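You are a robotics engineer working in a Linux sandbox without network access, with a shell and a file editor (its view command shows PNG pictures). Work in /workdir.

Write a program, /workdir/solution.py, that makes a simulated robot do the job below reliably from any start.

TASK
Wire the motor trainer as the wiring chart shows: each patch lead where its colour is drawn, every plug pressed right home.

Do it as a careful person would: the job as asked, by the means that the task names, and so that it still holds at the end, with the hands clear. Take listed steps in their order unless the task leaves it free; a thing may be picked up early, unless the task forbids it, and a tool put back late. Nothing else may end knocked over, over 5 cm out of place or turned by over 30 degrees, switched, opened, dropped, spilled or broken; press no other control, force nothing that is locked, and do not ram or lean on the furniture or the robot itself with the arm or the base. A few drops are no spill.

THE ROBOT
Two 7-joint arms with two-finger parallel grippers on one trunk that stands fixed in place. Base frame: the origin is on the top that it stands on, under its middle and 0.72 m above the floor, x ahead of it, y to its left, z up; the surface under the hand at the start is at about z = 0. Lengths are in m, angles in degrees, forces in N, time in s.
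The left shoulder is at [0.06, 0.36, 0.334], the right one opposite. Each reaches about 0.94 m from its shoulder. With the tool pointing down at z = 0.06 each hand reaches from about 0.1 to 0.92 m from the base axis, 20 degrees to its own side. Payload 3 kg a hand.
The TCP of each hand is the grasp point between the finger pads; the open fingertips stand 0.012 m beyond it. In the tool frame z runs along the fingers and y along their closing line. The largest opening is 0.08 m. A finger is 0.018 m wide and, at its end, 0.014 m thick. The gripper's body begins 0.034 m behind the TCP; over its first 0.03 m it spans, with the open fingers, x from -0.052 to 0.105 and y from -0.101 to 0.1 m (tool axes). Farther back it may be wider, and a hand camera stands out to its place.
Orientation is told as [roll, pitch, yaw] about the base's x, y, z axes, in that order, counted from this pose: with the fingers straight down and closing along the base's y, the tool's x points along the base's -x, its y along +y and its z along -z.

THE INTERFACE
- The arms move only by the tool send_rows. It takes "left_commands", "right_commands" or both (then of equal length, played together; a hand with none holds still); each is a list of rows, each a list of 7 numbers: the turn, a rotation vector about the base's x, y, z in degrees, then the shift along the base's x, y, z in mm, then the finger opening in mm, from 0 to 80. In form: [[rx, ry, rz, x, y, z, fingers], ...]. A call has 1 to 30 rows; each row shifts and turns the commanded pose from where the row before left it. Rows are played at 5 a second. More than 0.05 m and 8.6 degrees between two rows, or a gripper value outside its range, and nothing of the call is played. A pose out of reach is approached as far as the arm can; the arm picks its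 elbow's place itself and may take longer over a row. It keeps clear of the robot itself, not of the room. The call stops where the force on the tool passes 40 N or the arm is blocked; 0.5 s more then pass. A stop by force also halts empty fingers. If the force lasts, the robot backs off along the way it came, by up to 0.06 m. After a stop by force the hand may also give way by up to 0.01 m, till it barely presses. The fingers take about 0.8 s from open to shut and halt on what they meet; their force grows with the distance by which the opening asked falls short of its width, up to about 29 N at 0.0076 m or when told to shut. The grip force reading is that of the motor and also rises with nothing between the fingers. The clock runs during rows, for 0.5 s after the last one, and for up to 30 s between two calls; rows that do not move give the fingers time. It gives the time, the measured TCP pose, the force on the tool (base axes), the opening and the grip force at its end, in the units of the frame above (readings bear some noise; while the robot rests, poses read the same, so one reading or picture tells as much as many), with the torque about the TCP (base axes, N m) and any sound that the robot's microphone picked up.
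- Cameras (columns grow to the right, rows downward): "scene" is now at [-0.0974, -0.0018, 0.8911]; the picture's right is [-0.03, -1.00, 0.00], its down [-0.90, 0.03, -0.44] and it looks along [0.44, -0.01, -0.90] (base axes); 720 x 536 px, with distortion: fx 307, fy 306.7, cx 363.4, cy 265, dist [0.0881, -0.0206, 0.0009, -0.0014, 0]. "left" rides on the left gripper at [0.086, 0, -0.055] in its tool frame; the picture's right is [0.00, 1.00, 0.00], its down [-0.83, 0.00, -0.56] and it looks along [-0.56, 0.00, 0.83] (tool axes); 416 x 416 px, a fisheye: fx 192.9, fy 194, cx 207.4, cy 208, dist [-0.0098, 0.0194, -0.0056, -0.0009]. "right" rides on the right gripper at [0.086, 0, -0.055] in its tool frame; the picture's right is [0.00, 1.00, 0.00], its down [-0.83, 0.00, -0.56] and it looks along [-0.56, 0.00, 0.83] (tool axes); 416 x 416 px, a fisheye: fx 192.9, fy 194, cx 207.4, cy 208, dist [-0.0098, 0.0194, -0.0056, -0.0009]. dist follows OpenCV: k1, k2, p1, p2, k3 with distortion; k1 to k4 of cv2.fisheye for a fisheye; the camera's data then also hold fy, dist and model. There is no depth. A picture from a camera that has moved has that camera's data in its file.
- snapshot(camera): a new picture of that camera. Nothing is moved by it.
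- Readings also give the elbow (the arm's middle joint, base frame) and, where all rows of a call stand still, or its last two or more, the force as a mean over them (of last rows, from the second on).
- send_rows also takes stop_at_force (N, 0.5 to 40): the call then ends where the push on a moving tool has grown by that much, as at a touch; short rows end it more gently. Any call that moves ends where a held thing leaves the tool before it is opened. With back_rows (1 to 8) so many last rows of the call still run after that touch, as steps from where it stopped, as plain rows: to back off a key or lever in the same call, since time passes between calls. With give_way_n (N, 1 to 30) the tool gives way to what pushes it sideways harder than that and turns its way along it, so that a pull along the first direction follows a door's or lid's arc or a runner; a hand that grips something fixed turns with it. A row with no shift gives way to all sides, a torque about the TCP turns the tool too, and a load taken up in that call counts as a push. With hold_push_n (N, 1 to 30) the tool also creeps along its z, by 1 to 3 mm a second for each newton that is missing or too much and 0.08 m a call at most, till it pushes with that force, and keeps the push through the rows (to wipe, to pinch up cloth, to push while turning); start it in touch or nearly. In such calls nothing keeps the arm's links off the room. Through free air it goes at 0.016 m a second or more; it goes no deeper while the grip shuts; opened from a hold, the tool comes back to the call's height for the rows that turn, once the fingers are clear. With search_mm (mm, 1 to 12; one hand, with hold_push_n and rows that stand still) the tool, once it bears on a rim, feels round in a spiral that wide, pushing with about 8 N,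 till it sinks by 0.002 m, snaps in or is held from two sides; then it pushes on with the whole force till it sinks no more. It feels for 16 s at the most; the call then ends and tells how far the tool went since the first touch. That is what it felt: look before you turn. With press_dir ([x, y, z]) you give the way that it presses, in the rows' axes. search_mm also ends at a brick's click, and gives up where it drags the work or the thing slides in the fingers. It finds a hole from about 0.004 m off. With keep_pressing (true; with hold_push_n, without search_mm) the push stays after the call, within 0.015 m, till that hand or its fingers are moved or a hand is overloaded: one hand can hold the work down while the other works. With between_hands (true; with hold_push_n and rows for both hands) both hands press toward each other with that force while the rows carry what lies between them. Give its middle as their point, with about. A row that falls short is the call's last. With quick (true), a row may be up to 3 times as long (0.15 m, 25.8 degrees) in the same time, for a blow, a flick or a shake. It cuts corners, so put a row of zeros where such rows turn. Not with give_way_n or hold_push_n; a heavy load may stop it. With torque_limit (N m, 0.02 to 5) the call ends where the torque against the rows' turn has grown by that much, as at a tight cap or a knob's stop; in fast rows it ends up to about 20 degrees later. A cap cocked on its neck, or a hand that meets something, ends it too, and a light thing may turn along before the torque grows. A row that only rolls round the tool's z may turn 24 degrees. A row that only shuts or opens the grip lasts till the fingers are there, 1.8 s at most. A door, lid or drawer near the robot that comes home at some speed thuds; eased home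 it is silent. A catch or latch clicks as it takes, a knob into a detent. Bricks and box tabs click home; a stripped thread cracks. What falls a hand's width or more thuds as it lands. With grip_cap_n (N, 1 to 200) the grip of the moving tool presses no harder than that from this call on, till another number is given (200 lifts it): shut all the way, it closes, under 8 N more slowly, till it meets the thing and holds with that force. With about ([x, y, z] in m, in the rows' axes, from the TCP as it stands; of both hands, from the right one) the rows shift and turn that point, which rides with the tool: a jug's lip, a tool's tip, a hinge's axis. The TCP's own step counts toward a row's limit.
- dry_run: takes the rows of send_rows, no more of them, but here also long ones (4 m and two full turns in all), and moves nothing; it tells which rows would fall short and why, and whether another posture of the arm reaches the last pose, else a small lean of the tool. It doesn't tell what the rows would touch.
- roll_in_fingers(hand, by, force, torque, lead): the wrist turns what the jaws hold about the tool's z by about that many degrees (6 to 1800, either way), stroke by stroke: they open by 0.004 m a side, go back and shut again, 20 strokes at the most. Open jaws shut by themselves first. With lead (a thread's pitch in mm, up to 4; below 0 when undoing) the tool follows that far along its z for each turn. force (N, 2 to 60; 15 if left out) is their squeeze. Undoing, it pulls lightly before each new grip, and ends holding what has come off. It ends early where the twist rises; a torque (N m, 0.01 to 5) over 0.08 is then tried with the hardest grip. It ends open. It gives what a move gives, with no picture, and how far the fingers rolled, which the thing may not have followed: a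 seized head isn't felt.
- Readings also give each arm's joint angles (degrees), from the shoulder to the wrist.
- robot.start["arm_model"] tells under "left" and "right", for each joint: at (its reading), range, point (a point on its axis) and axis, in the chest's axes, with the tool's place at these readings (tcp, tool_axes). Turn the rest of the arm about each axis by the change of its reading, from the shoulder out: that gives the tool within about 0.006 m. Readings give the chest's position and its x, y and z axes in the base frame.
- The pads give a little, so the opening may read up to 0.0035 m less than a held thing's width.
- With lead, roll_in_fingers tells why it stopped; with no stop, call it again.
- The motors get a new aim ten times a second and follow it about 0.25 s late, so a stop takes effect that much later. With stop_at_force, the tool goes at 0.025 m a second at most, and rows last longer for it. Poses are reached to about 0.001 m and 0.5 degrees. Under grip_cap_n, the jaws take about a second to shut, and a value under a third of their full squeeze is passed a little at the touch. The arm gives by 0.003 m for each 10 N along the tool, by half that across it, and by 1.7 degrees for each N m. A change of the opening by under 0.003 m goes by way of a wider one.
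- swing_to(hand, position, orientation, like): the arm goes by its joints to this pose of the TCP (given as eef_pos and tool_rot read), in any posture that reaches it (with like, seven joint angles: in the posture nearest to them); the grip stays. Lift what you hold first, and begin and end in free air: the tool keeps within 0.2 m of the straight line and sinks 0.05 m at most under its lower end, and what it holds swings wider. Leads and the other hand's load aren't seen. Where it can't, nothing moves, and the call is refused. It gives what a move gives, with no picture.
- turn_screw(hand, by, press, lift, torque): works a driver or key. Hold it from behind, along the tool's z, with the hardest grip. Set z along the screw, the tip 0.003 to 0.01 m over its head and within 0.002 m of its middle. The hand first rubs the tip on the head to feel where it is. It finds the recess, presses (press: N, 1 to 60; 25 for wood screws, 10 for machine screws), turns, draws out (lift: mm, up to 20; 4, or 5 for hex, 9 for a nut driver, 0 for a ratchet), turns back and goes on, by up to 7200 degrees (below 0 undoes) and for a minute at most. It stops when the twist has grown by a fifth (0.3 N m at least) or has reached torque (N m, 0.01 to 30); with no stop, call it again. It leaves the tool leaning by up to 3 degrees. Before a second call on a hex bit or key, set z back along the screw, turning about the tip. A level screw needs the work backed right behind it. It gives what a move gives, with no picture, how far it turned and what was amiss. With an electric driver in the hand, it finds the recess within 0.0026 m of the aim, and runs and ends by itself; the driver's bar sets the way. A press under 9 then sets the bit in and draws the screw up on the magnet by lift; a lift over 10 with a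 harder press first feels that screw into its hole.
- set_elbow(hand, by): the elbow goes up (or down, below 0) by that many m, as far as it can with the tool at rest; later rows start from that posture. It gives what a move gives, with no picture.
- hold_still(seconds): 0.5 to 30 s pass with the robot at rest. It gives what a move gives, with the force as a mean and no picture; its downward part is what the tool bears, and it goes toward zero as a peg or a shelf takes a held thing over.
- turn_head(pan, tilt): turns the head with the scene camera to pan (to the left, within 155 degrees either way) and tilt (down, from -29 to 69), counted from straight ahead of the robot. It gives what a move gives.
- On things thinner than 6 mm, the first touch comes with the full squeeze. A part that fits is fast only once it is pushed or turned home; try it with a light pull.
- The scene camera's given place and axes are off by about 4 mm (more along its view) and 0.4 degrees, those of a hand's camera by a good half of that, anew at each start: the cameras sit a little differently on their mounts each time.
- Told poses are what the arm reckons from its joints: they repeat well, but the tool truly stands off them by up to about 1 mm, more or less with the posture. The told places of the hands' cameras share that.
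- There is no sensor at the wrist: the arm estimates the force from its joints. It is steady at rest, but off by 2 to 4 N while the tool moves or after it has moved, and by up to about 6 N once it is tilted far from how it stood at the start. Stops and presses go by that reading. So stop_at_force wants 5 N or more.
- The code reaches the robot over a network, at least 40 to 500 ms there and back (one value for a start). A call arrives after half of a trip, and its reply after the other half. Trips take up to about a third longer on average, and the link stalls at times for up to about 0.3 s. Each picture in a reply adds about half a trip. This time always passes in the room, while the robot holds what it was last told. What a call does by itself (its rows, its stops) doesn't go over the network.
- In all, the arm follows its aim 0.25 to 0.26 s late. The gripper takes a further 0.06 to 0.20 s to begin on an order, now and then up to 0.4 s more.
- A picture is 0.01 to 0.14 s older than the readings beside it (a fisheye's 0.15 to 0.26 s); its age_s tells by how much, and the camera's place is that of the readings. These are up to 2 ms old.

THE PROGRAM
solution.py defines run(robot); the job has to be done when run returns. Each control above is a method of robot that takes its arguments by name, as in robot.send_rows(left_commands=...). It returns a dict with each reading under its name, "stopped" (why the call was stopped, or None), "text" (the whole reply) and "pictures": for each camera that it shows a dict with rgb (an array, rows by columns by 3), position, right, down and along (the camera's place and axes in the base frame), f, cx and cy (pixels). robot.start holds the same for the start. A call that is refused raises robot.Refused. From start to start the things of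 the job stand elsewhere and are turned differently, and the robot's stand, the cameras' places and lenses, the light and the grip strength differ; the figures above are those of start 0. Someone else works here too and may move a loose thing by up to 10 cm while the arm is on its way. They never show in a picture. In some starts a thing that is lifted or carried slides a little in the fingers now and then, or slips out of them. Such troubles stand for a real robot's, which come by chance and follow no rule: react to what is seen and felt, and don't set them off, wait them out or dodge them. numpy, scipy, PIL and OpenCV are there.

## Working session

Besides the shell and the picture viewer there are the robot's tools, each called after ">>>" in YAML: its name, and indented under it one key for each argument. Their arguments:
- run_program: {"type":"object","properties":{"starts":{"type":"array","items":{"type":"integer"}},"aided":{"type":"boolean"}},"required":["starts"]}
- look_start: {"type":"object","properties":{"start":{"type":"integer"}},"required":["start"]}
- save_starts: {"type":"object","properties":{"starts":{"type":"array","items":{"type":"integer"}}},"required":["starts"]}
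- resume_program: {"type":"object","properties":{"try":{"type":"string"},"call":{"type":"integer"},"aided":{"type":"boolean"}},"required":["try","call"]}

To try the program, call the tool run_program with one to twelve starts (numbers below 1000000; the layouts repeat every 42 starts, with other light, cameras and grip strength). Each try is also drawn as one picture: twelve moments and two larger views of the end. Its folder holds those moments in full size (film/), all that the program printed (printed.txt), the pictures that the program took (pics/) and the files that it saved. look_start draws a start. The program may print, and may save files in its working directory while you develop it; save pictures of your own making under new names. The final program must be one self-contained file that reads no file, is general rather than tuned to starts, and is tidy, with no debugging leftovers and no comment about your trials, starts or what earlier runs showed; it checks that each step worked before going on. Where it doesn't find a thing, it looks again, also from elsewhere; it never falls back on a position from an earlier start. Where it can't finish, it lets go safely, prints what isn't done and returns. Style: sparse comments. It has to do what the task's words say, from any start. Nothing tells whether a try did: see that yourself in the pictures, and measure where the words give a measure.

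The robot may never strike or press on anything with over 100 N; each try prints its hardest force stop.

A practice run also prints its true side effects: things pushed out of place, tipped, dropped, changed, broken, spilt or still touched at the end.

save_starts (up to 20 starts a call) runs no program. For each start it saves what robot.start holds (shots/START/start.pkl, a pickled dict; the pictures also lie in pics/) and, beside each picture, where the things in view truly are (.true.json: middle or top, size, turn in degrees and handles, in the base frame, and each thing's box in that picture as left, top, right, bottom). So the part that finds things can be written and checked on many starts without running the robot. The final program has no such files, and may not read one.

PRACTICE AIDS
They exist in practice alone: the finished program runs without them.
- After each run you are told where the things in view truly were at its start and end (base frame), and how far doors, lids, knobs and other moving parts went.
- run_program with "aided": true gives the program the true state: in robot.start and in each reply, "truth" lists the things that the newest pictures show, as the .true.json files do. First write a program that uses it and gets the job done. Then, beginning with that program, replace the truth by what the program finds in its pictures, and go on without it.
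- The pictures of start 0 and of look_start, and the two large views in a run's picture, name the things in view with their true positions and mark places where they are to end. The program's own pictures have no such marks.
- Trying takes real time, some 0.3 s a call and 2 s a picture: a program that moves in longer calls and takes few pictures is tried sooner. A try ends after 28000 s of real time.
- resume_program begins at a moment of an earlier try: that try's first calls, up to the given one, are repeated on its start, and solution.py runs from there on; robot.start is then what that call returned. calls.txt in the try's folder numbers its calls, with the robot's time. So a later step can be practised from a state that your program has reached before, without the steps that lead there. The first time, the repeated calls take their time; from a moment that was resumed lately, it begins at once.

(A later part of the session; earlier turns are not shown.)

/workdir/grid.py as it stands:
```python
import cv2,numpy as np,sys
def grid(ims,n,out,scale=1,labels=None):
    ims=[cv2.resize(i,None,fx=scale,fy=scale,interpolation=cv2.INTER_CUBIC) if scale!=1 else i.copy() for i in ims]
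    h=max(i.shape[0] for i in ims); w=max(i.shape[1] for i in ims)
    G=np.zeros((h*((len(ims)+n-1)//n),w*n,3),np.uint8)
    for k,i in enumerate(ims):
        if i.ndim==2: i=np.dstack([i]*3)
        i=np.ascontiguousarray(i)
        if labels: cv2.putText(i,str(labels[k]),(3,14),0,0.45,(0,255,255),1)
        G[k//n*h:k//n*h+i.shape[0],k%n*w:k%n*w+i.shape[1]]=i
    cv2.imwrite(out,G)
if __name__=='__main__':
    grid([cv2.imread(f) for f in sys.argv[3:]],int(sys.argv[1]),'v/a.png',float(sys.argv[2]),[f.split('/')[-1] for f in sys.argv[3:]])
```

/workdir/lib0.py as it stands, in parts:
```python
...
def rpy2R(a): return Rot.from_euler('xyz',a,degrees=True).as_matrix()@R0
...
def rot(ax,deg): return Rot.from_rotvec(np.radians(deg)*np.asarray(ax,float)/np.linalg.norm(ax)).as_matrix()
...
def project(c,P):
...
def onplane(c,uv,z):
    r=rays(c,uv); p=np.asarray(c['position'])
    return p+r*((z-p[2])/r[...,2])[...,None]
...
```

>>> run_program:
  starts: [0,3,6,13,17,30]

```text
start 0: the program ran to its end; ended at 44 s after 40 calls; force stops 0; side effects: none; picture: runs/011_start0/film.png
truly, at the start (base frame, m): red patch lead middle [0.308, 0.2, 0.004]; red banana plug middle [0.213, 0.205, 0.006], turned -77.0 degrees; red banana plug middle [0.22, 0.176, 0.006], turned -77.0 degrees; black patch lead middle [0.439, 0.251, 0.003]; black banana plug middle [0.346, 0.259, 0.006], turned -85.0 degrees; black banana plug middle [0.348, 0.229, 0.006], turned -85.0 degrees; yellow patch lead middle [0.28, 0.226, 0.003]; yellow banana plug middle [0.212, 0.289, 0.006], turned -124.0 degrees; yellow banana plug middle [0.195, 0.264, 0.006], turned -124.0 degrees; blue patch lead middle [0.291, -0.125, 0.003]; blue banana plug middle [0.205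, -0.088, 0.006], turned -87.0 degrees; blue banana plug middle [0.207, -0.118, 0.006], turned -87.0 degrees; green patch lead middle [0.464, -0.223, 0.003]; green banana plug middle [0.376, -0.189, 0.006], turned -102.0 degrees; green banana plug middle [0.37, -0.218, 0.006], turned -102.0 degrees; orange patch lead middle [0.39, -0.275, 0.002]
truly, at the end (base frame, m): red patch lead middle [0.308, 0.2, 0.004]; red banana plug middle [0.213, 0.205, 0.006], turned -77.0 degrees; red banana plug middle [0.22, 0.176, 0.006], turned -77.0 degrees; black patch lead middle [0.439, 0.251, 0.003]; black banana plug middle [0.346, 0.259, 0.006], turned -85.0 degrees; black banana plug middle [0.348, 0.229, 0.006], turned -85.0 degrees; yellow patch lead middle [0.28, 0.226, 0.003]; yellow banana plug middle [0.212, 0.289, 0.006], turned -124.0 degrees; yellow banana plug middle [0.195, 0.264, 0.006], turned -124.0 degrees; blue patch lead middle [0.291, -0.125, 0.003]; blue banana plug middle [0.205, -0.088, 0.006], turned -87.0 degrees; blue banana plug middle [0.207, -0.118, 0.006], turned -87.0 degrees; green patch lead middle [0.464, -0.223, 0.003]; green banana plug middle [0.376, -0.189, 0.006], turned -102.0 degrees; green banana plug middle [0.37, -0.218, 0.006], turned -102.0 degrees; orange patch lead middle [0.39, -0.275, 0.002]
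.] 0.0 dt 2.0 1.3
 t 18.1 right [0.4198, 0.0204, 0.1599] [-0.1, 0.3, 0.1] F [-0.2, 0.5, -0.4] gap 0.0799 0.1 q [37.8, 11.4, 8.6, 132.4, -2.7, 36.6, 48.3] None
want [ 0.42 -0.4   0.3 ] [0. 0. 0.] [ 12. -33. -18. 154. -11.  58.   3.] 0.0 dt 2.2 1.1
 t 23.2 right [0.4202, -0.4004, 0.2996] [0.2, 0.1, 0.0] F [0.4, 0.6, 0.1] gap 0.0111 0.0 q [11.4, -32.4, -17.4, 153.9, -10.7, 57.8, 2.3] None
want [0.38 0.02 0.17] [ 0. 20.  0.] [ 19.   9.  24. 132.  12.  55.  35.] 0.0 dt 2.6 1.6
 t 25.8 left [0.3808, 0.0212, 0.1699] [0.1, 20.1, 0.1] F [-0.4, 1.9, 0.0] gap 0.0799 0.0 q [19.4, 9.1, 23.2, 132.5, 12.1, 54.8, 34.5] None
want [0.39 0.02 0.14] [ 0. 20.  0.] [ 22.  14.  20. 132.  11.  51.  34.] 0.0 dt 1.0 0.5
 t 28.6 left [0.3901, 0.0202, 0.1397] [0.2, 20.2, 0.1] F [0.5, 1.1, 0.8] gap 0.0799 0.1 q [19.6, 14.0, 22.3, 131.3, 10.2, 51.3, 34.6] None
want [ 0.37 -0.01  0.15] [  0.  20. -60.] [ 24.  17.  28. 125. -12.  60.  -0.] 0.0 dt 1.7 0.6
 t 31.3 left [0.3698, -0.0101, 0.1506] [0.2, 20.1, -60.1] F [-0.2, 1.9, -0.1] gap 0.0799 0.0 q [24.2, 16.9, 27.4, 125.1, -12.2, 60.6, -0.2] None
want [0.35 0.05 0.15] [ 0. 20. 90.] [ 13.  -3.  37. 156.  54.  18.  89.] 0.0 dt 2.9 1.3
 t 35.2 left [0.3494, 0.0503, 0.1502] [-0.2, 20.0, 90.1] F [0.4, -0.2, -0.7] gap 0.0799 0.1 q [23.1, -2.6, 26.9, 156.2, 53.7, 17.1, 89.7] None
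want [0.42 0.02 0.16] [0. 0. 0.] [ 23.   8.  20. 138.  -5.  35.  47.] 0.0 dt 2.2 0.9
 t 38.4 left [0.4201, 0.0199, 0.1599] [-0.1, 0.2, -0.2] F [0.2, 1.4, -0.7] gap 0.0799 0.0 q [20.9, 8.0, 22.1, 138.1, -4.9, 34.7, 46.6] None
want [0.42 0.4  0.3 ] [0. 0. 0.] [ -4. -31.  -3. 154.  -2.  57.  -5.] 0.0 dt 2.3 0.8
 t 43.7 left [0.4194, 0.4004, 0.3005] [0.1, 0.1, -0.1] F [-0.3, 2.6, -1.3] gap 0.0115 0.1 q [-3.6, -31.2, -2.7, 154.1, -1.7, 57.1, -5.0] None
clock: 43.7
left_eef_pos: [0.4194, 0.4004, 0.3005]
left_tool_rot: [0.1, 0.1, -0.1]
left_ft_force: [-0.3, 2.6, -1.3]
left_moment: [-0.31, -0.07, -0.05]
left_finger_gap: 0.0115
left_grasp_force: 0.1
left_joint angles: [-3.6, -31.2, -2.7, 154.1, -1.7, 57.1, -5.0]
left_elbow: [-0.033, 0.3579, 0.647]
right_eef_pos: [0.4201, -0.3999, 0.2996]
right_tool_rot: [0.1, 0.1, 0.0]
right_ft_force: [-0.5, 0.5, -0.5]
right_moment: [-0.03, -0.1, 0.04]
right_finger_gap: 0.0111
right_grasp_force: 0.0
right_joint angles: [11.4, -32.4, -17.3, 153.9, -10.7, 57.9, 2.4]
right_elbow: [-0.0359, -0.4041, 0.6429]
chest position: [-0.0002, -0.0001, 0.3341]
chest axes: [[1.0, 0.0002, 0.0], [-0.0002, 1.0, 0.0], [0.0, 0.0, 1.0]]
head pan, tilt: [-1.7, 63.9]

start 3: the program ran to its end; ended at 46 s after 40 calls; force stops 0; side effects: none; picture: runs/011_start3/film.png
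truly, at the start (base frame, m): red patch lead middle [0.25, 0.145, 0.003]; red banana plug middle [0.18, 0.099, 0.006], turned -69.0 degrees; red banana plug middle [0.191, 0.071, 0.006], turned -69.0 degrees; black patch lead middle [0.325, 0.184, 0.003]; black banana plug middle [0.248, 0.234, 0.006], turned -119.0 degrees; black banana plug middle [0.234, 0.208, 0.006], turned -119.0 degrees; yellow patch lead middle [0.318, 0.275, 0.003]; yellow banana plug middle [0.251, 0.341, 0.006], turned -125.0 degrees; yellow banana plug middle [0.233, 0.316, 0.006], turned -125.0 degrees; blue patch lead middle [0.256, -0.12, 0.003]; blue banana plug middle [0.165, -0.093, 0.006], turned -87.0 degrees; blue banana plug middle [0.167, -0.123, 0.006], turned -87.0 degrees; green patch lead middle [0.349, -0.183, 0.003]; green banana plug middle [0.259, -0.157, 0.006], turned -97.0 degrees; green banana plug middle [0.255, -0.187, 0.006], turned -97.0 degrees; orange patch lead middle [0.502, -0.256, 0.002]
truly, at the end (base frame, m): red patch lead middle [0.25, 0.145, 0.003]; red banana plug middle [0.18, 0.099, 0.006], turned -69.0 degrees; red banana plug middle [0.191, 0.071, 0.006], turned -69.0 degrees; black patch lead middle [0.325, 0.184, 0.003]; black banana plug middle [0.248, 0.234, 0.006], turned -119.0 degrees; black banana plug middle [0.234, 0.208, 0.006], turned -119.0 degrees; yellow patch lead middle [0.318, 0.275, 0.003]; yellow banana plug middle [0.251, 0.341, 0.006], turned -125.0 degrees; yellow banana plug middle [0.233, 0.316, 0.006], turned -125.0 degrees; blue patch lead middle [0.256, -0.12, 0.003]; blue banana plug middle [0.165, -0.093, 0.006], turned -87.0 degrees; blue banana plug middle [0.167, -0.123, 0.006], turned -87.0 degrees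; green patch lead middle [0.349, -0.183, 0.003]; green banana plug middle [0.259, -0.157, 0.006], turned -97.0 degrees; green banana plug middle [0.255, -0.187, 0.006], turned -97.0 degrees; orange patch lead middle [0.502, -0.256, 0.002]
t 2.3 0.8
 t 19.2 right [0.4202, 0.0201, 0.1599] [0.0, -0.1, 0.2] F [0.6, -0.9, 1.4] gap 0.0799 0.2 q [40.4, 11.2, 6.0, 132.6, -2.1, 36.2, 47.9] None
want [ 0.42 -0.4   0.3 ] [0. 0. 0.] [ 15. -33. -21. 154. -13.  58.   4.] 0.0 dt 2.4 0.8
 t 24.9 right [0.4194, -0.4003, 0.3002] [0.0, 0.0, -0.1] F [-0.7, -1.0, 1.3] gap 0.0104 0.1 q [14.6, -33.2, -20.4, 153.9, -13.0, 58.2, 4.3] None
want [0.38 0.02 0.17] [ 0. 20.  0.] [ 20.   9.  22. 132.  12.  55.  34.] 0.0 dt 2.0 0.8
 t 26.9 left [0.3798, 0.0196, 0.1694] [0.1, 19.9, 0.0] F [-1.3, -0.9, -0.9] gap 0.0799 0.1 q [20.5, 9.0, 22.2, 132.5, 12.2, 54.6, 34.5] None
want [0.39 0.02 0.14] [ 0. 20.  0.] [ 23.  14.  19. 131.  11.  51.  34.] 0.0 dt 1.3 0.7
 t 29.6 left [0.3904, 0.0199, 0.1406] [-0.1, 20.0, 0.0] F [-1.5, -2.1, 0.3] gap 0.0799 0.0 q [20.6, 13.7, 21.4, 131.5, 10.7, 51.1, 34.2] None
want [ 0.37 -0.01  0.15] [  0.  20. -60.] [ 25.  17.  27. 125. -12.  60.  -0.] 0.0 dt 2.0 0.8
 t 32.7 left [0.3699, -0.0097, 0.1498] [0.0, 19.8, -60.2] F [-0.5, 0.1, -1.9] gap 0.0799 0.0 q [25.0, 16.7, 26.5, 125.4, -11.8, 60.0, -0.7] None
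want [0.35 0.05 0.15] [ 0. 20. 90.] [ 14.  -3.  36. 156.  54.  18.  89.] 0.0 dt 3.3 1.6
 t 37.1 left [0.3501, 0.0501, 0.1497] [-0.2, 20.2, 89.9] F [-1.0, -2.1, -0.7] gap 0.0799 0.1 q [24.1, -2.4, 25.9, 156.1, 54.0, 17.1, 89.2] None
want [0.42 0.02 0.16] [0. 0. 0.] [ 24.   8.  19. 138.  -4.  35.  47.] 0.0 dt 2.5 1.0
 t 40.7 left [0.4201, 0.0201, 0.1603] [0.2, -0.1, 0.0] F [-1.9, -1.6, -1.5] gap 0.0799 0.0 q [22.0, 7.8, 21.0, 138.2, -5.3, 34.6, 47.2] None
want [0.42 0.4  0.3 ] [0. 0. 0.] [ -2. -31.  -4. 154.  -2.  57.  -4.] 0.0 dt 2.4 1.1
 t 46.4 left [0.4197, 0.4003, 0.2994] [-0.1, -0.1, 0.0] F [-1.2, -1.6, -1.6] gap 0.0108 0.1 q [-2.1, -31.2, -4.2, 154.3, -2.5, 56.9, -4.4] None
clock: 46.4
left_eef_pos: [0.4197, 0.4003, 0.2994]
left_tool_rot: [-0.1, -0.1, 0.0]
left_ft_force: [-1.2, -1.6, -1.6]
left_moment: [0.19, -0.14, 0.01]
left_finger_gap: 0.0108
left_grasp_force: 0.1
left_joint angles: [-2.1, -31.2, -4.2, 154.3, -2.5, 56.9, -4.4]
left_elbow: [-0.0339, 0.363, 0.647]
right_eef_pos: [0.4204, -0.3997, 0.3]
right_tool_rot: [0.0, 0.0, -0.1]
right_ft_force: [-0.4, -1.6, -0.1]
right_moment: [0.18, -0.13, 0.01]
right_finger_gap: 0.0104
right_grasp_force: 0.2
right_joint angles: [14.7, -33.0, -20.4, 153.8, -12.9, 58.2, 4.2]
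right_elbow: [-0.0359, -0.415, 0.6411]
chest position: [-0.0001, -0.0001, 0.3341]
chest axes: [[1.0, 0.0002, 0.0], [-0.0002, 1.0, 0.0], [0.0, 0.0, 1.0]]
head pan, tilt: [2.5, 63.5]

start 6: the program ran to its end; ended at 55 s after 40 calls; force stops 0; side effects: none; picture: runs/011_start6/film.png
truly, at the start (base frame, m): red patch lead middle [0.248, 0.217, 0.022]; red banana plug middle [0.17, 0.177, 0.006], turned -57.0 degrees; red banana plug middle [0.186, 0.152, 0.006], turned -57.0 degrees; black patch lead middle [0.354, 0.296, 0.003]; black banana plug middle [0.27, 0.338, 0.006], turned -107.0 degrees; black banana plug middle [0.261, 0.309, 0.006], turned -107.0 degrees; yellow patch lead middle [0.404, 0.373, 0.003]; yellow banana plug middle [0.323, 0.419, 0.006], turned -110.0 degrees; yellow banana plug middle [0.313, 0.391, 0.006], turned -110.0 degrees; blue patch lead middle [0.296, -0.033, 0.003]; blue banana plug middle [0.203, -0.022, 0.006], turned -86.0 degrees; blue banana plug middle [0.205, -0.052, 0.006], turned -86.0 degrees; green patch lead middle [0.434, -0.107, 0.003]; green banana plug middle [0.34, -0.106, 0.006], turned -82.0 degrees; green banana plug middle [0.345, -0.136, 0.006], turned -82.0 degrees; orange patch lead middle [0.442, -0.261, 0.002]
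truly, at the end (base frame, m): red patch lead middle [0.248, 0.217, 0.022]; red banana plug middle [0.17, 0.177, 0.006], turned -57.0 degrees; red banana plug middle [0.186, 0.152, 0.006], turned -57.0 degrees; black patch lead middle [0.354, 0.296, 0.003]; black banana plug middle [0.27, 0.338, 0.006], turned -107.0 degrees; black banana plug middle [0.261, 0.309, 0.006], turned -107.0 degrees; yellow patch lead middle [0.404, 0.373, 0.003]; yellow banana plug middle [0.323, 0.419, 0.006], turned -110.0 degrees; yellow banana plug middle [0.313, 0.391, 0.006], turned -110.0 degrees; blue patch lead middle [0.296, -0.033, 0.003]; blue banana plug middle [0.203, -0.022, 0.006], turned -86.0 degrees; blue banana plug middle [0.205, -0.052, 0.006], turned -86.0 degrees; green patch lead middle [0.434, -0.107, 0.003]; green banana plug middle [0.34, -0.106, 0.006], turned -82.0 degrees; green banana plug middle [0.345, -0.136, 0.006], turned -82.0 degrees; orange patch lead middle [0.442, -0.261, 0.002]
  -1.  36.  47.] 0.0 dt 2.6 1.1
 t 21.9 right [0.4199, 0.0196, 0.1599] [-0.2, 0.3, 0.3] F [0.0, -1.6, 1.3] gap 0.08 0.1 q [43.7, 11.2, 2.7, 132.5, -0.8, 36.6, 46.8] None
want [ 0.42 -0.4   0.3 ] [0. 0. 0.] [ 18. -34. -24. 154. -15.  59.   6.] 0.0 dt 3.4 1.2
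 t 29.2 right [0.4201, -0.3991, 0.3002] [0.2, 0.0, 0.0] F [1.2, -2.0, -0.7] gap 0.0109 0.0 q [17.2, -33.5, -22.9, 153.7, -14.4, 58.5, 5.5] None
want [0.38 0.02 0.17] [ 0. 20.  0.] [ 13.  10.  29. 133.  11.  54.  35.] 0.0 dt 2.9 1.4
 t 32.1 left [0.3804, 0.0209, 0.1701] [0.1, 20.1, 0.2] F [-1.8, -0.1, -0.7] gap 0.08 0.0 q [14.6, 9.4, 28.0, 132.5, 11.2, 54.7, 35.2] None
want [0.39 0.02 0.14] [ 0. 20.  0.] [ 18.  14.  24. 132.  10.  51.  35.] 0.0 dt 1.6 0.7
 t 36.1 left [0.3898, 0.0196, 0.1399] [0.1, 20.2, 0.2] F [-1.4, -1.1, 0.0] gap 0.08 0.2 q [18.1, 14.2, 23.9, 131.4, 9.9, 51.3, 35.0] None
want [ 0.37 -0.01  0.15] [  0.  20. -60.] [ 22.  17.  29. 125. -13.  60.   0.] 0.0 dt 2.3 0.8
 t 39.6 left [0.3693, -0.0099, 0.1501] [-0.2, 19.9, -60.1] F [-1.0, -0.8, -2.5] gap 0.08 0.0 q [22.6, 17.0, 28.9, 125.3, -12.4, 60.3, -0.1] None
want [0.35 0.05 0.15] [ 0. 20. 90.] [ 11.  -3.  39. 156.  55.  18.  89.] 0.0 dt 3.5 1.2
 t 44.3 left [0.3498, 0.0497, 0.1498] [-0.1, 20.1, 90.1] F [-0.1, 0.3, -1.1] gap 0.08 0.2 q [21.6, -2.5, 28.4, 156.1, 53.8, 17.2, 89.7] None
want [0.42 0.02 0.16] [0. 0. 0.] [ 22.   8.  21. 138.  -5.  35.  47.] 0.0 dt 2.8 1.0
 t 48.3 left [0.4203, 0.02, 0.1601] [0.0, 0.1, -0.1] F [-0.9, -0.8, -0.6] gap 0.08 0.0 q [19.6, 8.0, 23.3, 138.1, -5.3, 34.7, 47.1] None
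want [0.42 0.4  0.3 ] [0. 0. 0.] [ -5. -31.  -1. 154.  -1.  57.  -6.] 0.0 dt 2.7 1.0
 t 54.6 left [0.4197, 0.4003, 0.2997] [0.0, -0.1, 0.1] F [-0.2, 0.3, -0.3] gap 0.0108 0.1 q [-4.9, -31.2, -1.5, 154.3, -0.9, 56.8, -5.6] None
clock: 54.6
left_eef_pos: [0.4197, 0.4003, 0.2997]
left_tool_rot: [0.0, -0.1, 0.1]
left_ft_force: [-0.2, 0.3, -0.3]
left_moment: [0.0, 0.14, 0.01]
left_finger_gap: 0.0108
left_grasp_force: 0.1
left_joint angles: [-4.9, -31.2, -1.5, 154.3, -0.9, 56.8, -5.6]
left_elbow: [-0.0331, 0.354, 0.647]
right_eef_pos: [0.4201, -0.3989, 0.3001]
right_tool_rot: [0.2, 0.0, 0.1]
right_ft_force: [1.7, -1.1, -1.7]
right_moment: [0.01, 0.14, -0.02]
right_finger_gap: 0.0109
right_grasp_force: 0.2
right_joint angles: [17.2, -33.6, -22.8, 153.8, -14.3, 58.5, 5.4]
right_elbow: [-0.037, -0.423, 0.6391]
chest position: [-0.0001, -0.0001, 0.334]
chest axes: [[1.0, 0.0002, 0.0], [-0.0002, 1.0, 0.0], [0.0, 0.0, 1.0]]
head pan, tilt: [11.2, 63.9]

start 13: the program ran to its end; ended at 43 s after 40 calls; force stops 0; side effects: none; picture: runs/011_start13/film.png
truly, at the start (base frame, m): red patch lead middle [0.474, 0.192, 0.003]; red banana plug middle [0.384, 0.204, 0.006], turned -87.0 degrees; red banana plug middle [0.385, 0.174, 0.006], turned -87.0 degrees; black patch lead middle [0.242, 0.155, 0.003]; black banana plug middle [0.152, 0.146, 0.006], turned -86.0 degrees; black banana plug middle [0.155, 0.117, 0.006], turned -86.0 degrees; yellow patch lead middle [0.319, 0.254, 0.003]; yellow banana plug middle [0.226, 0.243, 0.006], turned -74.0 degrees; yellow banana plug middle [0.235, 0.215, 0.006], turned -74.0 degrees; blue patch lead middle [0.311, -0.124, 0.003]; blue banana plug middle [0.217, -0.132, 0.006], turned -56.0 degrees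; blue banana plug middle [0.234, -0.156, 0.006], turned -56.0 degrees; green patch lead middle [0.462, -0.244, 0.003]; green banana plug middle [0.378, -0.203, 0.006], turned -107.0 degrees; green banana plug middle [0.369, -0.231, 0.006], turned -107.0 degrees; orange patch lead middle [0.483, -0.323, 0.002]
truly, at the end (base frame, m): red patch lead middle [0.474, 0.192, 0.003]; red banana plug middle [0.384, 0.204, 0.006], turned -87.0 degrees; red banana plug middle [0.385, 0.174, 0.006], turned -87.0 degrees; black patch lead middle [0.242, 0.155, 0.003]; black banana plug middle [0.152, 0.146, 0.006], turned -86.0 degrees; black banana plug middle [0.155, 0.117, 0.006], turned -86.0 degrees; yellow patch lead middle [0.319, 0.254, 0.003]; yellow banana plug middle [0.226, 0.243, 0.006], turned -74.0 degrees; yellow banana plug middle [0.235, 0.215, 0.006], turned -74.0 degrees; blue patch lead middle [0.311, -0.124, 0.003]; blue banana plug middle [0.217, -0.132, 0.006], turned -56.0 degrees; blue banana plug middle [0.234, -0.156, 0.006], turned -56.0 degrees; green patch lead middle [0.462, -0.244, 0.003]; green banana plug middle [0.378, -0.203, 0.006], turned -107.0 degrees; green banana plug middle [0.369, -0.231, 0.006], turned -107.0 degrees; orange patch lead middle [0.483, -0.323, 0.002]
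dt 2.1 0.8
 t 17.4 right [0.4199, 0.0193, 0.1596] [-0.2, 0.3, 0.3] F [-1.2, 1.1, -0.9] gap 0.0799 0.0 q [38.1, 11.4, 8.3, 132.5, -2.6, 36.6, 48.0] None
want [ 0.42 -0.4   0.3 ] [0. 0. 0.] [ 12. -33. -18. 154. -11.  58.   3.] 0.0 dt 2.9 1.2
 t 23.1 right [0.4201, -0.3998, 0.2997] [-0.1, -0.2, 0.2] F [-0.9, 1.2, -0.5] gap 0.0112 0.0 q [11.5, -32.6, -17.4, 154.1, -11.1, 57.6, 2.5] None
want [0.38 0.02 0.17] [ 0. 20.  0.] [ 13.  10.  30. 133.  11.  54.  35.] 0.0 dt 2.7 1.7
 t 25.8 left [0.3807, 0.0211, 0.1704] [-0.2, 20.0, 0.1] F [-0.4, -1.1, -0.4] gap 0.0799 0.1 q [14.4, 9.3, 28.1, 132.6, 11.4, 54.5, 35.0] None
want [0.39 0.02 0.14] [ 0. 20.  0.] [ 18.  14.  24. 132.  10.  51.  35.] 0.0 dt 1.0 0.6
 t 28.6 left [0.3898, 0.0201, 0.1399] [-0.2, 20.1, 0.1] F [0.1, -0.7, -0.4] gap 0.0799 0.0 q [17.9, 14.1, 24.1, 131.6, 10.0, 51.0, 34.8] None
want [ 0.37 -0.01  0.15] [  0.  20. -60.] [ 22.  17.  29. 125. -13.  60.   0.] 0.0 dt 1.7 1.0
 t 31.3 left [0.37, -0.0101, 0.1503] [-0.1, 19.9, -60.3] F [0.6, -0.6, -0.4] gap 0.0799 0.1 q [22.5, 17.1, 29.0, 125.1, -12.7, 60.4, -0.1] None
want [0.35 0.05 0.15] [ 0. 20. 90.] [ 11.  -3.  39. 156.  55.  18.  89.] 0.0 dt 2.9 1.1
 t 35.2 left [0.3499, 0.0501, 0.15] [0.0, 20.0, 90.2] F [-1.4, -0.8, 0.1] gap 0.0799 0.0 q [21.4, -2.5, 28.4, 156.1, 53.7, 17.3, 89.7] None
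want [0.42 0.02 0.16] [0. 0. 0.] [ 22.   8.  21. 138.  -5.  35.  47.] 0.0 dt 2.3 1.3
 t 38.5 left [0.4198, 0.0199, 0.1599] [0.0, 0.1, -0.2] F [-1.2, -0.7, 0.2] gap 0.0799 0.1 q [19.6, 8.0, 23.4, 138.2, -5.5, 34.6, 47.1] None
want [0.42 0.4  0.3 ] [0. 0. 0.] [ -5. -31.  -1. 154.  -1.  57.  -6.] 0.0 dt 2.1 1.2
 t 43.4 left [0.4196, 0.3998, 0.3003] [0.0, -0.2, 0.2] F [0.6, -1.4, -0.3] gap 0.0115 0.1 q [-4.7, -31.3, -1.5, 154.3, -0.9, 56.8, -5.4] None
clock: 43.4
left_eef_pos: [0.4196, 0.3998, 0.3003]
left_tool_rot: [0.0, -0.2, 0.2]
left_ft_force: [0.6, -1.4, -0.3]
left_moment: [0.16, -0.06, -0.04]
left_finger_gap: 0.0115
left_grasp_force: 0.1
left_joint angles: [-4.7, -31.3, -1.5, 154.3, -0.9, 56.8, -5.4]
left_elbow: [-0.0341, 0.354, 0.6472]
right_eef_pos: [0.421, -0.3995, 0.2998]
right_tool_rot: [-0.1, -0.2, 0.2]
right_ft_force: [-1.1, 1.8, -1.2]
right_moment: [-0.13, -0.2, -0.08]
right_finger_gap: 0.0112
right_grasp_force: 0.1
right_joint angles: [11.5, -32.4, -17.3, 154.0, -11.0, 57.5, 2.5]
right_elbow: [-0.0359, -0.4051, 0.6429]
chest position: [-0.0001, -0.0001, 0.334]
chest axes: [[1.0, 0.0002, 0.0], [-0.0002, 1.0, 0.0], [0.0, 0.0, 1.0]]
head pan, tilt: [-7.3, 63.8]

start 17: the program ran to its end; ended at 42 s after 40 calls; force stops 0; side effects: none; picture: runs/011_start17/film.png
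truly, at the start (base frame, m): red patch lead middle [0.229, 0.236, 0.003]; red banana plug middle [0.147, 0.204, 0.006], turned -74.0 degrees; red banana plug middle [0.155, 0.175, 0.006], turned -74.0 degrees; black patch lead middle [0.331, 0.354, 0.003]; black banana plug middle [0.238, 0.368, 0.006], turned -89.0 degrees; black banana plug middle [0.239, 0.339, 0.006], turned -89.0 degrees; yellow patch lead middle [0.389, 0.447, 0.003]; yellow banana plug middle [0.296, 0.459, 0.006], turned -89.0 degrees; yellow banana plug middle [0.297, 0.429, 0.006], turned -89.0 degrees; blue patch lead middle [0.249, 0.011, 0.007]; blue banana plug middle [0.191, 0.068, 0.006], turned -83.0 degrees; blue banana plug middle [0.195, 0.038, 0.006], turned -83.0 degrees; green patch lead middle [0.292, -0.052, 0.003]; green banana plug middle [0.198, -0.053, 0.006], turned -80.0 degrees; green banana plug middle [0.203, -0.083, 0.006], turned -80.0 degrees; orange patch lead middle [0.268, -0.086, 0.003]
truly, at the end (base frame, m): red patch lead middle [0.229, 0.236, 0.003]; red banana plug middle [0.147, 0.204, 0.006], turned -74.0 degrees; red banana plug middle [0.155, 0.175, 0.006], turned -74.0 degrees; black patch lead middle [0.331, 0.354, 0.003]; black banana plug middle [0.238, 0.368, 0.006], turned -89.0 degrees; black banana plug middle [0.239, 0.339, 0.006], turned -89.0 degrees; yellow patch lead middle [0.389, 0.447, 0.003]; yellow banana plug middle [0.296, 0.459, 0.006], turned -89.0 degrees; yellow banana plug middle [0.297, 0.429, 0.006], turned -89.0 degrees; blue patch lead middle [0.249, 0.011, 0.007]; blue banana plug middle [0.191, 0.068, 0.006], turned -83.0 degrees; blue banana plug middle [0.195, 0.038, 0.006], turned -83.0 degrees; green patch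 lead middle [0.292, -0.052, 0.003]; green banana plug middle [0.198, -0.053, 0.006], turned -80.0 degrees; green banana plug middle [0.203, -0.083, 0.006], turned -80.0 degrees; orange patch lead middle [0.268, -0.086, 0.003]
 -3. 133.   1.  36.  46.] 0.0 dt 2.0 0.9
 t 17.5 right [0.4201, 0.0199, 0.1595] [-0.3, 0.1, 0.2] F [-0.8, 1.1, -1.0] gap 0.08 0.1 q [44.7, 11.3, 1.8, 132.5, -0.8, 36.5, 47.0] None
want [ 0.42 -0.4   0.3 ] [0. 0. 0.] [ 19. -34. -25. 154. -16.  59.   7.] 0.0 dt 2.3 1.2
 t 22.8 right [0.42, -0.4002, 0.3002] [-0.2, -0.1, 0.1] F [0.5, 1.8, -0.4] gap 0.0116 0.1 q [18.7, -34.0, -24.3, 153.7, -15.9, 58.7, 6.5] None
want [0.38 0.02 0.17] [ 0. 20.  0.] [ -4.  12.  47. 133.   6.  54.  39.] 0.0 dt 2.3 1.7
 t 25.1 left [0.3798, 0.0197, 0.1699] [0.3, 19.9, 0.0] F [-0.4, 2.2, 0.2] gap 0.08 0.0 q [0.0, 11.3, 42.8, 132.5, 7.0, 54.2, 38.4] None
want [0.39 0.02 0.14] [ 0. 20.  0.] [  6.  16.  36. 132.   5.  51.  38.] 0.0 dt 1.1 0.6
 t 27.2 left [0.3898, 0.0196, 0.1403] [0.2, 20.0, -0.1] F [-0.1, 1.0, 2.2] gap 0.08 0.0 q [6.0, 15.9, 36.0, 131.6, 5.0, 50.7, 38.4] None
want [ 0.37 -0.01  0.15] [  0.  20. -60.] [ 11.  20.  41. 125. -17.  61.   4.] 0.0 dt 1.7 0.8
 t 29.9 left [0.3702, -0.0104, 0.1498] [-0.1, 20.2, -60.1] F [-1.2, 3.4, -0.2] gap 0.08 0.0 q [11.8, 19.8, 40.2, 124.6, -17.3, 61.8, 3.6] None
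want [0.35 0.05 0.15] [ 0. 20. 90.] [ -5.  -4.  55. 156.  56.  19.  88.] 0.0 dt 2.9 1.2
 t 33.7 left [0.3503, 0.0499, 0.1499] [0.2, 20.1, 90.0] F [-1.7, 1.3, -0.3] gap 0.08 0.0 q [3.9, -3.0, 45.9, 155.7, 55.2, 18.4, 88.4] None
want [0.42 0.02 0.16] [0. 0. 0.] [  7.   9.  36. 138.  -9.  35.  50.] 0.0 dt 2.4 1.7
 t 37.0 left [0.4197, 0.0203, 0.1599] [0.1, 0.0, 0.0] F [-1.5, 2.6, -0.5] gap 0.08 0.1 q [4.4, 9.3, 38.3, 138.1, -10.2, 35.1, 50.7] None
want [0.42 0.4  0.3 ] [0. 0. 0.] [-19. -32.  13. 154.   8.  57. -13.] 0.0 dt 2.3 1.1
 t 42.3 left [0.4199, 0.4003, 0.2993] [-0.1, -0.3, 0.0] F [-0.1, 1.3, 0.1] gap 0.0116 0.1 q [-18.3, -31.8, 11.7, 154.3, 7.5, 57.0, -12.5] None
clock: 42.3
left_eef_pos: [0.4199, 0.4003, 0.2993]
left_tool_rot: [-0.1, -0.3, 0.0]
left_ft_force: [-0.1, 1.3, 0.1]
left_moment: [-0.09, 0.05, 0.02]
left_finger_gap: 0.0116
left_grasp_force: 0.1
left_joint angles: [-18.3, -31.8, 11.7, 154.3, 7.5, 57.0, -12.5]
left_elbow: [-0.0281, 0.313, 0.645]
right_eef_pos: [0.4198, -0.4, 0.2996]
right_tool_rot: [-0.2, -0.1, 0.1]
right_ft_force: [0.0, 0.8, -0.3]
right_moment: [0.02, -0.09, 0.22]
right_finger_gap: 0.0116
right_grasp_force: 0.0
right_joint angles: [18.7, -34.0, -24.3, 153.8, -15.9, 58.7, 6.5]
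right_elbow: [-0.038, -0.4288, 0.6379]
chest position: [0.0, -0.0002, 0.334]
chest axes: [[1.0, 0.0001, 0.0], [-0.0001, 1.0, 0.0], [0.0, 0.0, 1.0]]
head pan, tilt: [16.9, 63.2]

start 30: the program ran to its end; ended at 44 s after 40 calls; force stops 0; side effects: none; picture: runs/011_start30/film.png
truly, at the start (base frame, m): red patch lead middle [0.203, 0.151, 0.004]; red banana plug middle [0.128, 0.107, 0.006], turned -65.0 degrees; red banana plug middle [0.14, 0.079, 0.006], turned -65.0 degrees; black patch lead middle [0.215, 0.203, 0.003]; black banana plug middle [0.123, 0.217, 0.006], turned -89.0 degrees; black banana plug middle [0.123, 0.187, 0.006], turned -89.0 degrees; yellow patch lead middle [0.316, 0.301, 0.003]; yellow banana plug middle [0.235, 0.346, 0.006], turned -110.0 degrees; yellow banana plug middle [0.224, 0.318, 0.006], turned -110.0 degrees; blue patch lead middle [0.206, -0.123, 0.003]; blue banana plug middle [0.134, -0.063, 0.006], turned -119.0 degrees; blue banana plug middle [0.119, -0.09, 0.006], turned -119.0 degrees; green patch lead middle [0.267, -0.193, 0.003]; green banana plug middle [0.183, -0.15, 0.006], turned -89.0 degrees; green banana plug middle [0.183, -0.18, 0.006], turned -89.0 degrees; orange patch lead middle [0.413, -0.217, 0.002]
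truly, at the end (base frame, m): red patch lead middle [0.203, 0.151, 0.004]; red banana plug middle [0.128, 0.107, 0.006], turned -65.0 degrees; red banana plug middle [0.14, 0.079, 0.006], turned -65.0 degrees; black patch lead middle [0.215, 0.203, 0.003]; black banana plug middle [0.123, 0.217, 0.006], turned -89.0 degrees; black banana plug middle [0.123, 0.187, 0.006], turned -89.0 degrees; yellow patch lead middle [0.316, 0.301, 0.003]; yellow banana plug middle [0.235, 0.346, 0.006], turned -110.0 degrees; yellow banana plug middle [0.224, 0.318, 0.006], turned -110.0 degrees; blue patch lead middle [0.206, -0.123, 0.003]; blue banana plug middle [0.134, -0.063, 0.006], turned -119.0 degrees; blue banana plug middle [0.119, -0.09, 0.006], turned -119.0 degrees; green patch lead middle [0.267, -0.193, 0.003]; green banana plug middle [0.183, -0.15, 0.006], turned -89.0 degrees; green banana plug middle [0.183, -0.18, 0.006], turned -89.0 degrees; orange patch lead middle [0.413, -0.217, 0.002]
  -1.  36.  48.] 0.0 dt 2.2 0.9
 t 18.0 right [0.4201, 0.0191, 0.1598] [-0.2, 0.0, 0.2] F [-0.5, -0.7, -0.3] gap 0.08 0.0 q [40.7, 11.2, 5.7, 132.6, -2.1, 36.4, 47.9] None
want [ 0.42 -0.4   0.3 ] [0. 0. 0.] [ 15. -33. -21. 154. -13.  58.   5.] 0.0 dt 2.3 0.9
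 t 23.2 right [0.4195, -0.4001, 0.3001] [-0.2, -0.1, -0.1] F [0.8, 0.8, -1.3] gap 0.0107 0.0 q [14.8, -33.3, -20.5, 154.0, -13.3, 58.2, 4.6] None
want [0.38 0.02 0.17] [ 0. 20.  0.] [ 16.   9.  27. 132.  11.  55.  35.] 0.0 dt 2.7 1.6
 t 25.9 left [0.3803, 0.0201, 0.1702] [0.2, 19.8, 0.0] F [-0.5, -1.3, 0.4] gap 0.08 0.0 q [16.9, 9.2, 25.9, 132.5, 11.3, 54.6, 35.2] None
want [0.39 0.02 0.14] [ 0. 20.  0.] [ 20.  14.  22. 132.  10.  51.  34.] 0.0 dt 1.0 0.6
 t 28.8 left [0.39, 0.0202, 0.1406] [0.2, 19.9, 0.0] F [-0.3, -1.4, 0.2] gap 0.08 0.1 q [20.2, 13.8, 21.8, 131.5, 10.2, 51.2, 34.6] None
want [ 0.37 -0.01  0.15] [  0.  20. -60.] [ 24.  17.  27. 125. -12.  60.  -0.] 0.0 dt 1.7 0.9
 t 31.5 left [0.3703, -0.0103, 0.1499] [-0.1, 20.2, -60.1] F [-0.3, -0.9, -0.6] gap 0.08 0.1 q [24.6, 17.0, 26.9, 125.0, -11.9, 60.5, -0.5] None
want [0.35 0.05 0.15] [ 0. 20. 90.] [ 13.  -3.  37. 156.  54.  18.  89.] 0.0 dt 3.0 1.6
 t 35.5 left [0.3501, 0.0506, 0.1496] [0.0, 20.1, 90.1] F [-0.3, 0.8, -1.9] gap 0.08 0.0 q [23.4, -2.5, 26.4, 156.1, 53.9, 17.2, 89.4] None
want [0.42 0.02 0.16] [0. 0. 0.] [ 24.   8.  19. 138.  -5.  35.  47.] 0.0 dt 2.3 1.2
 t 38.8 left [0.4202, 0.0199, 0.1604] [0.0, 0.2, -0.1] F [-1.2, -0.6, 0.1] gap 0.08 0.1 q [21.2, 7.9, 21.7, 138.1, -4.9, 34.8, 46.7] None
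want [0.42 0.4  0.3 ] [0. 0. 0.] [ -3. -31.  -3. 154.  -2.  57.  -5.] 0.0 dt 2.1 0.9
 t 43.8 left [0.42, 0.4005, 0.3004] [0.0, 0.0, -0.1] F [-0.6, 0.2, -0.6] gap 0.0107 0.1 q [-2.9, -31.1, -3.5, 154.0, -2.1, 57.1, -4.8] None
clock: 43.8
left_eef_pos: [0.42, 0.4005, 0.3004]
left_tool_rot: [0.0, 0.0, -0.1]
left_ft_force: [-0.6, 0.2, -0.6]
left_moment: [0.05, 0.14, 0.14]
left_finger_gap: 0.0107
left_grasp_force: 0.1
left_joint angles: [-2.9, -31.1, -3.5, 154.0, -2.1, 57.1, -4.8]
left_elbow: [-0.0329, 0.36, 0.647]
right_eef_pos: [0.4195, -0.3998, 0.3001]
right_tool_rot: [-0.2, -0.1, -0.1]
right_ft_force: [-0.3, 0.0, 0.4]
right_moment: [-0.06, -0.14, -0.03]
right_finger_gap: 0.0107
right_grasp_force: 0.0
right_joint angles: [14.8, -33.2, -20.5, 154.0, -13.3, 58.2, 4.6]
right_elbow: [-0.0379, -0.416, 0.6409]
chest position: [-0.0001, 0.0, 0.3339]
chest axes: [[1.0, 0.0003, 0.0], [-0.0003, 1.0, 0.0], [0.0, 0.0, 1.0]]
head pan, tilt: [14.9, 67.2]
```

```bash
cd /workdir
cat > cal.py <<'E'
from lib0 import *
from scipy.optimize import least_squares
from grid import grid
S0=np.array([[.4245,.1],[.3855,.1],[.326,.1],[.287,.1],[.4245,.043],[.3795,.043],[.326,.043],[.4025,-.002],[.353,-.002],[.380,-.066],[.335,-.066],[.290,-.066]])-[.363,.0205]
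ZT=0.0355
def sample(c,G,img=None):
    m=project(c,G).astype(np.float32)
    return cv2.remap(c['rgb'] if img is None else img,m[...,0],m[...,1],cv2.INTER_LINEAR)
def place(S,t): 
    c,s=np.cos(t[2]),np.sin(t[2]); return np.c_[S@np.array([[c,s],[-s,c]])+t[:2],np.full(len(S),ZT)]
def find_trainer(c):
    res=0.002; xs=np.arange(0.1,0.65,res); ys=np.arange(-0.3,0.35,res)
    G=np.stack(np.meshgrid(xs,ys,[ZT],indexing='ij'),-1)[:,:,0]
    g=np.log(sample(c,G).max(2).astype(np.float32)+10)
    resp=cv2.morphologyEx(g,cv2.MORPH_CLOSE,np.ones((13,13),np.uint8))-g
    resp=cv2.GaussianBlur(resp,(0,0),2.0)-cv2.GaussianBlur(resp,(0,0),5.0)
    resp=np.sqrt(np.clip(resp,0,0.25)); best=(0,)
    P=np.pad(resp,70)
    for a in np.radians(np.arange(-30,30.1,1.5)):
        o=np.round(place(S0,[0,0,a])[:,:2]/res).astype(int)+70
        T=sum(P[i:i+len(xs),j:j+len(ys)] for i,j in o)
        i,j=np.unravel_index(T.argmax(),T.shape)
        if T[i,j]>best[0]: best=(T[i,j],xs[i],ys[j],a)
    return np.array(best[1:]),best[0]
def refine(c,P):
    g=np.arange(-30,31)*0.0004; rr=np.hypot(*np.meshgrid(g,g))
    for it in range(5):
        G=P+np.stack(np.meshgrid(g,g,[0],indexing='ij'),-1)[:,:,0]
        im=sample(c,G).mean(2); hi=np.percentile(im,80); 
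        w=np.clip((hi*0.8-im)/(hi*0.3),0,1)
        w=np.maximum(w,(rr<0.004)*(it>1))*(rr<(0.011 if it<2 else 0.0083))
        P=(G*w[...,None]).sum((0,1))/w.sum()
    return P,np.sqrt(w.sum()*.16/np.pi)
if __name__=='__main__':
    np.set_printoptions(precision=3,suppress=True,linewidth=150)
    out=[]
    for s in range(40):
        t,sc=find_trainer(pickle.load(open(f'shots/{s}/start.pkl','rb'))['pictures']['scene']); out.append('%d: %.3f %.3f %.0f (%.1f)'%(s,t[0],t[1],np.degrees(t[2]),sc))
    print('; '.join(out))
    D=[]
    for s in (0,3,6,13,17,30):
        t,_=find_trainer(pickle.load(open(f'shots/{s}/start.pkl','rb'))['pictures']['scene'])
        L=pickle.load(open(f'runs/011_start{s}/log.pkl','rb'))
        for h in('right','left'):
            obs=[]
            for tag,cam,r in L:
                if cam!=h or tag!='a': continue
                c=r['pictures'][cam]; O=[]
                for i,P in enumerate(place(S0,t)):
                    u=project(c,P)
                    if u[1]<250 and np.hypot(*(u-208))<190:
                        Q,rad=refine(c,P)
                        if 6.3<rad<7.5: O.append((i,project(c,Q)))
                obs.append((c,rpy2R(r[h+'_tool_rot']),O))
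            D.append((s,h,t,obs))
    def fix(c,R,x):
        dR=R@Rot.from_rotvec(x[3:6]).as_matrix()@R.T
        return dict(c,position=c['position']+R@x[:3],right=dR@c['right'],down=dR@c['down'],along=dR@c['along'])
    def res1(x,S,obs):
        P=place(S,x[6:9]); return np.concatenate([(project(fix(c,R,x),P[[i for i,_ in O]])-[u for _,u in O]).ravel() for c,R,O in obs if O])
    S=S0.copy()
    for it in range(4):
        E=[[] for _ in S]
        for s,h,t,obs in D:
            o=least_squares(res1,np.r_[np.zeros(6),t],args=(S,obs),loss='soft_l1',f_scale=0.3)
            for c,R,O in obs:
                for i,u in O:
                    d=onplane(fix(c,R,o.x),u,ZT)-place(S,o.x[6:])[i]; E[i].append((rot(Z,-np.degrees(o.x[8]))@d)[:2])
            if it==3: print(s,h,'cam mm',o.x[:3]*1000,'deg',np.degrees(o.x[3:6]),'trainer',o.x[6:8]*1000,np.round(np.degrees(o.x[8]),2),'rms',np.sqrt(np.mean(o.fun**2)).round(2),len(o.fun)//2)
        S+=[np.median(e,0) for e in E]
    print(np.round(S*1000,1).tolist())
    ims=[]
    for s in (0,3,6,13,17,30):
        L=pickle.load(open(f'runs/011_start{s}/log.pkl','rb'))
        ims+=[r['pictures'][c]['rgb'][240:340,150:270,::-1] for t,c,r in L if t=='shut']
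    grid(ims,6,'v/a.png',2)
E
python3 cal.py
```

```text
0: 0.364 0.026 -2 (6.0); 1: 0.380 0.016 -2 (6.0); 2: 0.366 0.020 0 (6.0); 3: 0.364 0.022 0 (6.0); 4: 0.366 0.026 0 (6.0); 5: 0.366 0.016 -2 (6.0); 6: 0.360 0.122 0 (6.0); 7: 0.366 0.018 -2 (6.0); 8: 0.366 0.022 -2 (6.0); 9: 0.316 0.034 -2 (6.0); 10: 0.370 0.018 0 (6.0); 11: 0.374 0.024 -2 (6.0); 12: 0.372 0.022 0 (6.0); 13: 0.370 0.012 -2 (6.0); 14: 0.368 0.018 -2 (6.0); 15: 0.370 0.018 0 (6.0); 16: 0.362 0.074 0 (6.0); 17: 0.362 0.120 0 (6.0); 18: 0.368 0.026 -2 (6.0); 19: 0.360 0.026 -2 (6.0); 20: 0.360 0.020 0 (6.0); 21: 0.360 0.022 -2 (6.0); 22: 0.362 0.020 0 (6.0); 23: 0.368 0.010 -2 (6.0); 24: 0.374 0.016 -2 (6.0); 25: 0.370 0.016 0 (6.0); 26: 0.372 0.022 -2 (6.0); 27: 0.322 0.064 -2 (6.0); 28: 0.370 0.028 -2 (6.0); 29: 0.362 0.016 -2 (6.0); 30: 0.310 0.020 -2 (6.0); 31: 0.374 0.014 -2 (6.0); 32: 0.368 0.014 -2 (6.0); 33: 0.360 0.018 0 (6.0); 34: 0.366 0.028 0 (6.0); 35: 0.364 0.020 0 (6.0); 36: 0.368 0.022 0 (6.0); 37: 0.376 0.020 0 (6.0); 38: 0.316 0.074 0 (6.0); 39: 0.368 0.016 -2 (6.0)Traceback (most recent call last):
  File "/workdir/cal.py", line 54, in <module>
    obs.append((c,rpy2R(r[h+'_tool_rot']),O))
                        ~^^^^^^^^^^^^^^^
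KeyError: 'right_tool_rot'
```

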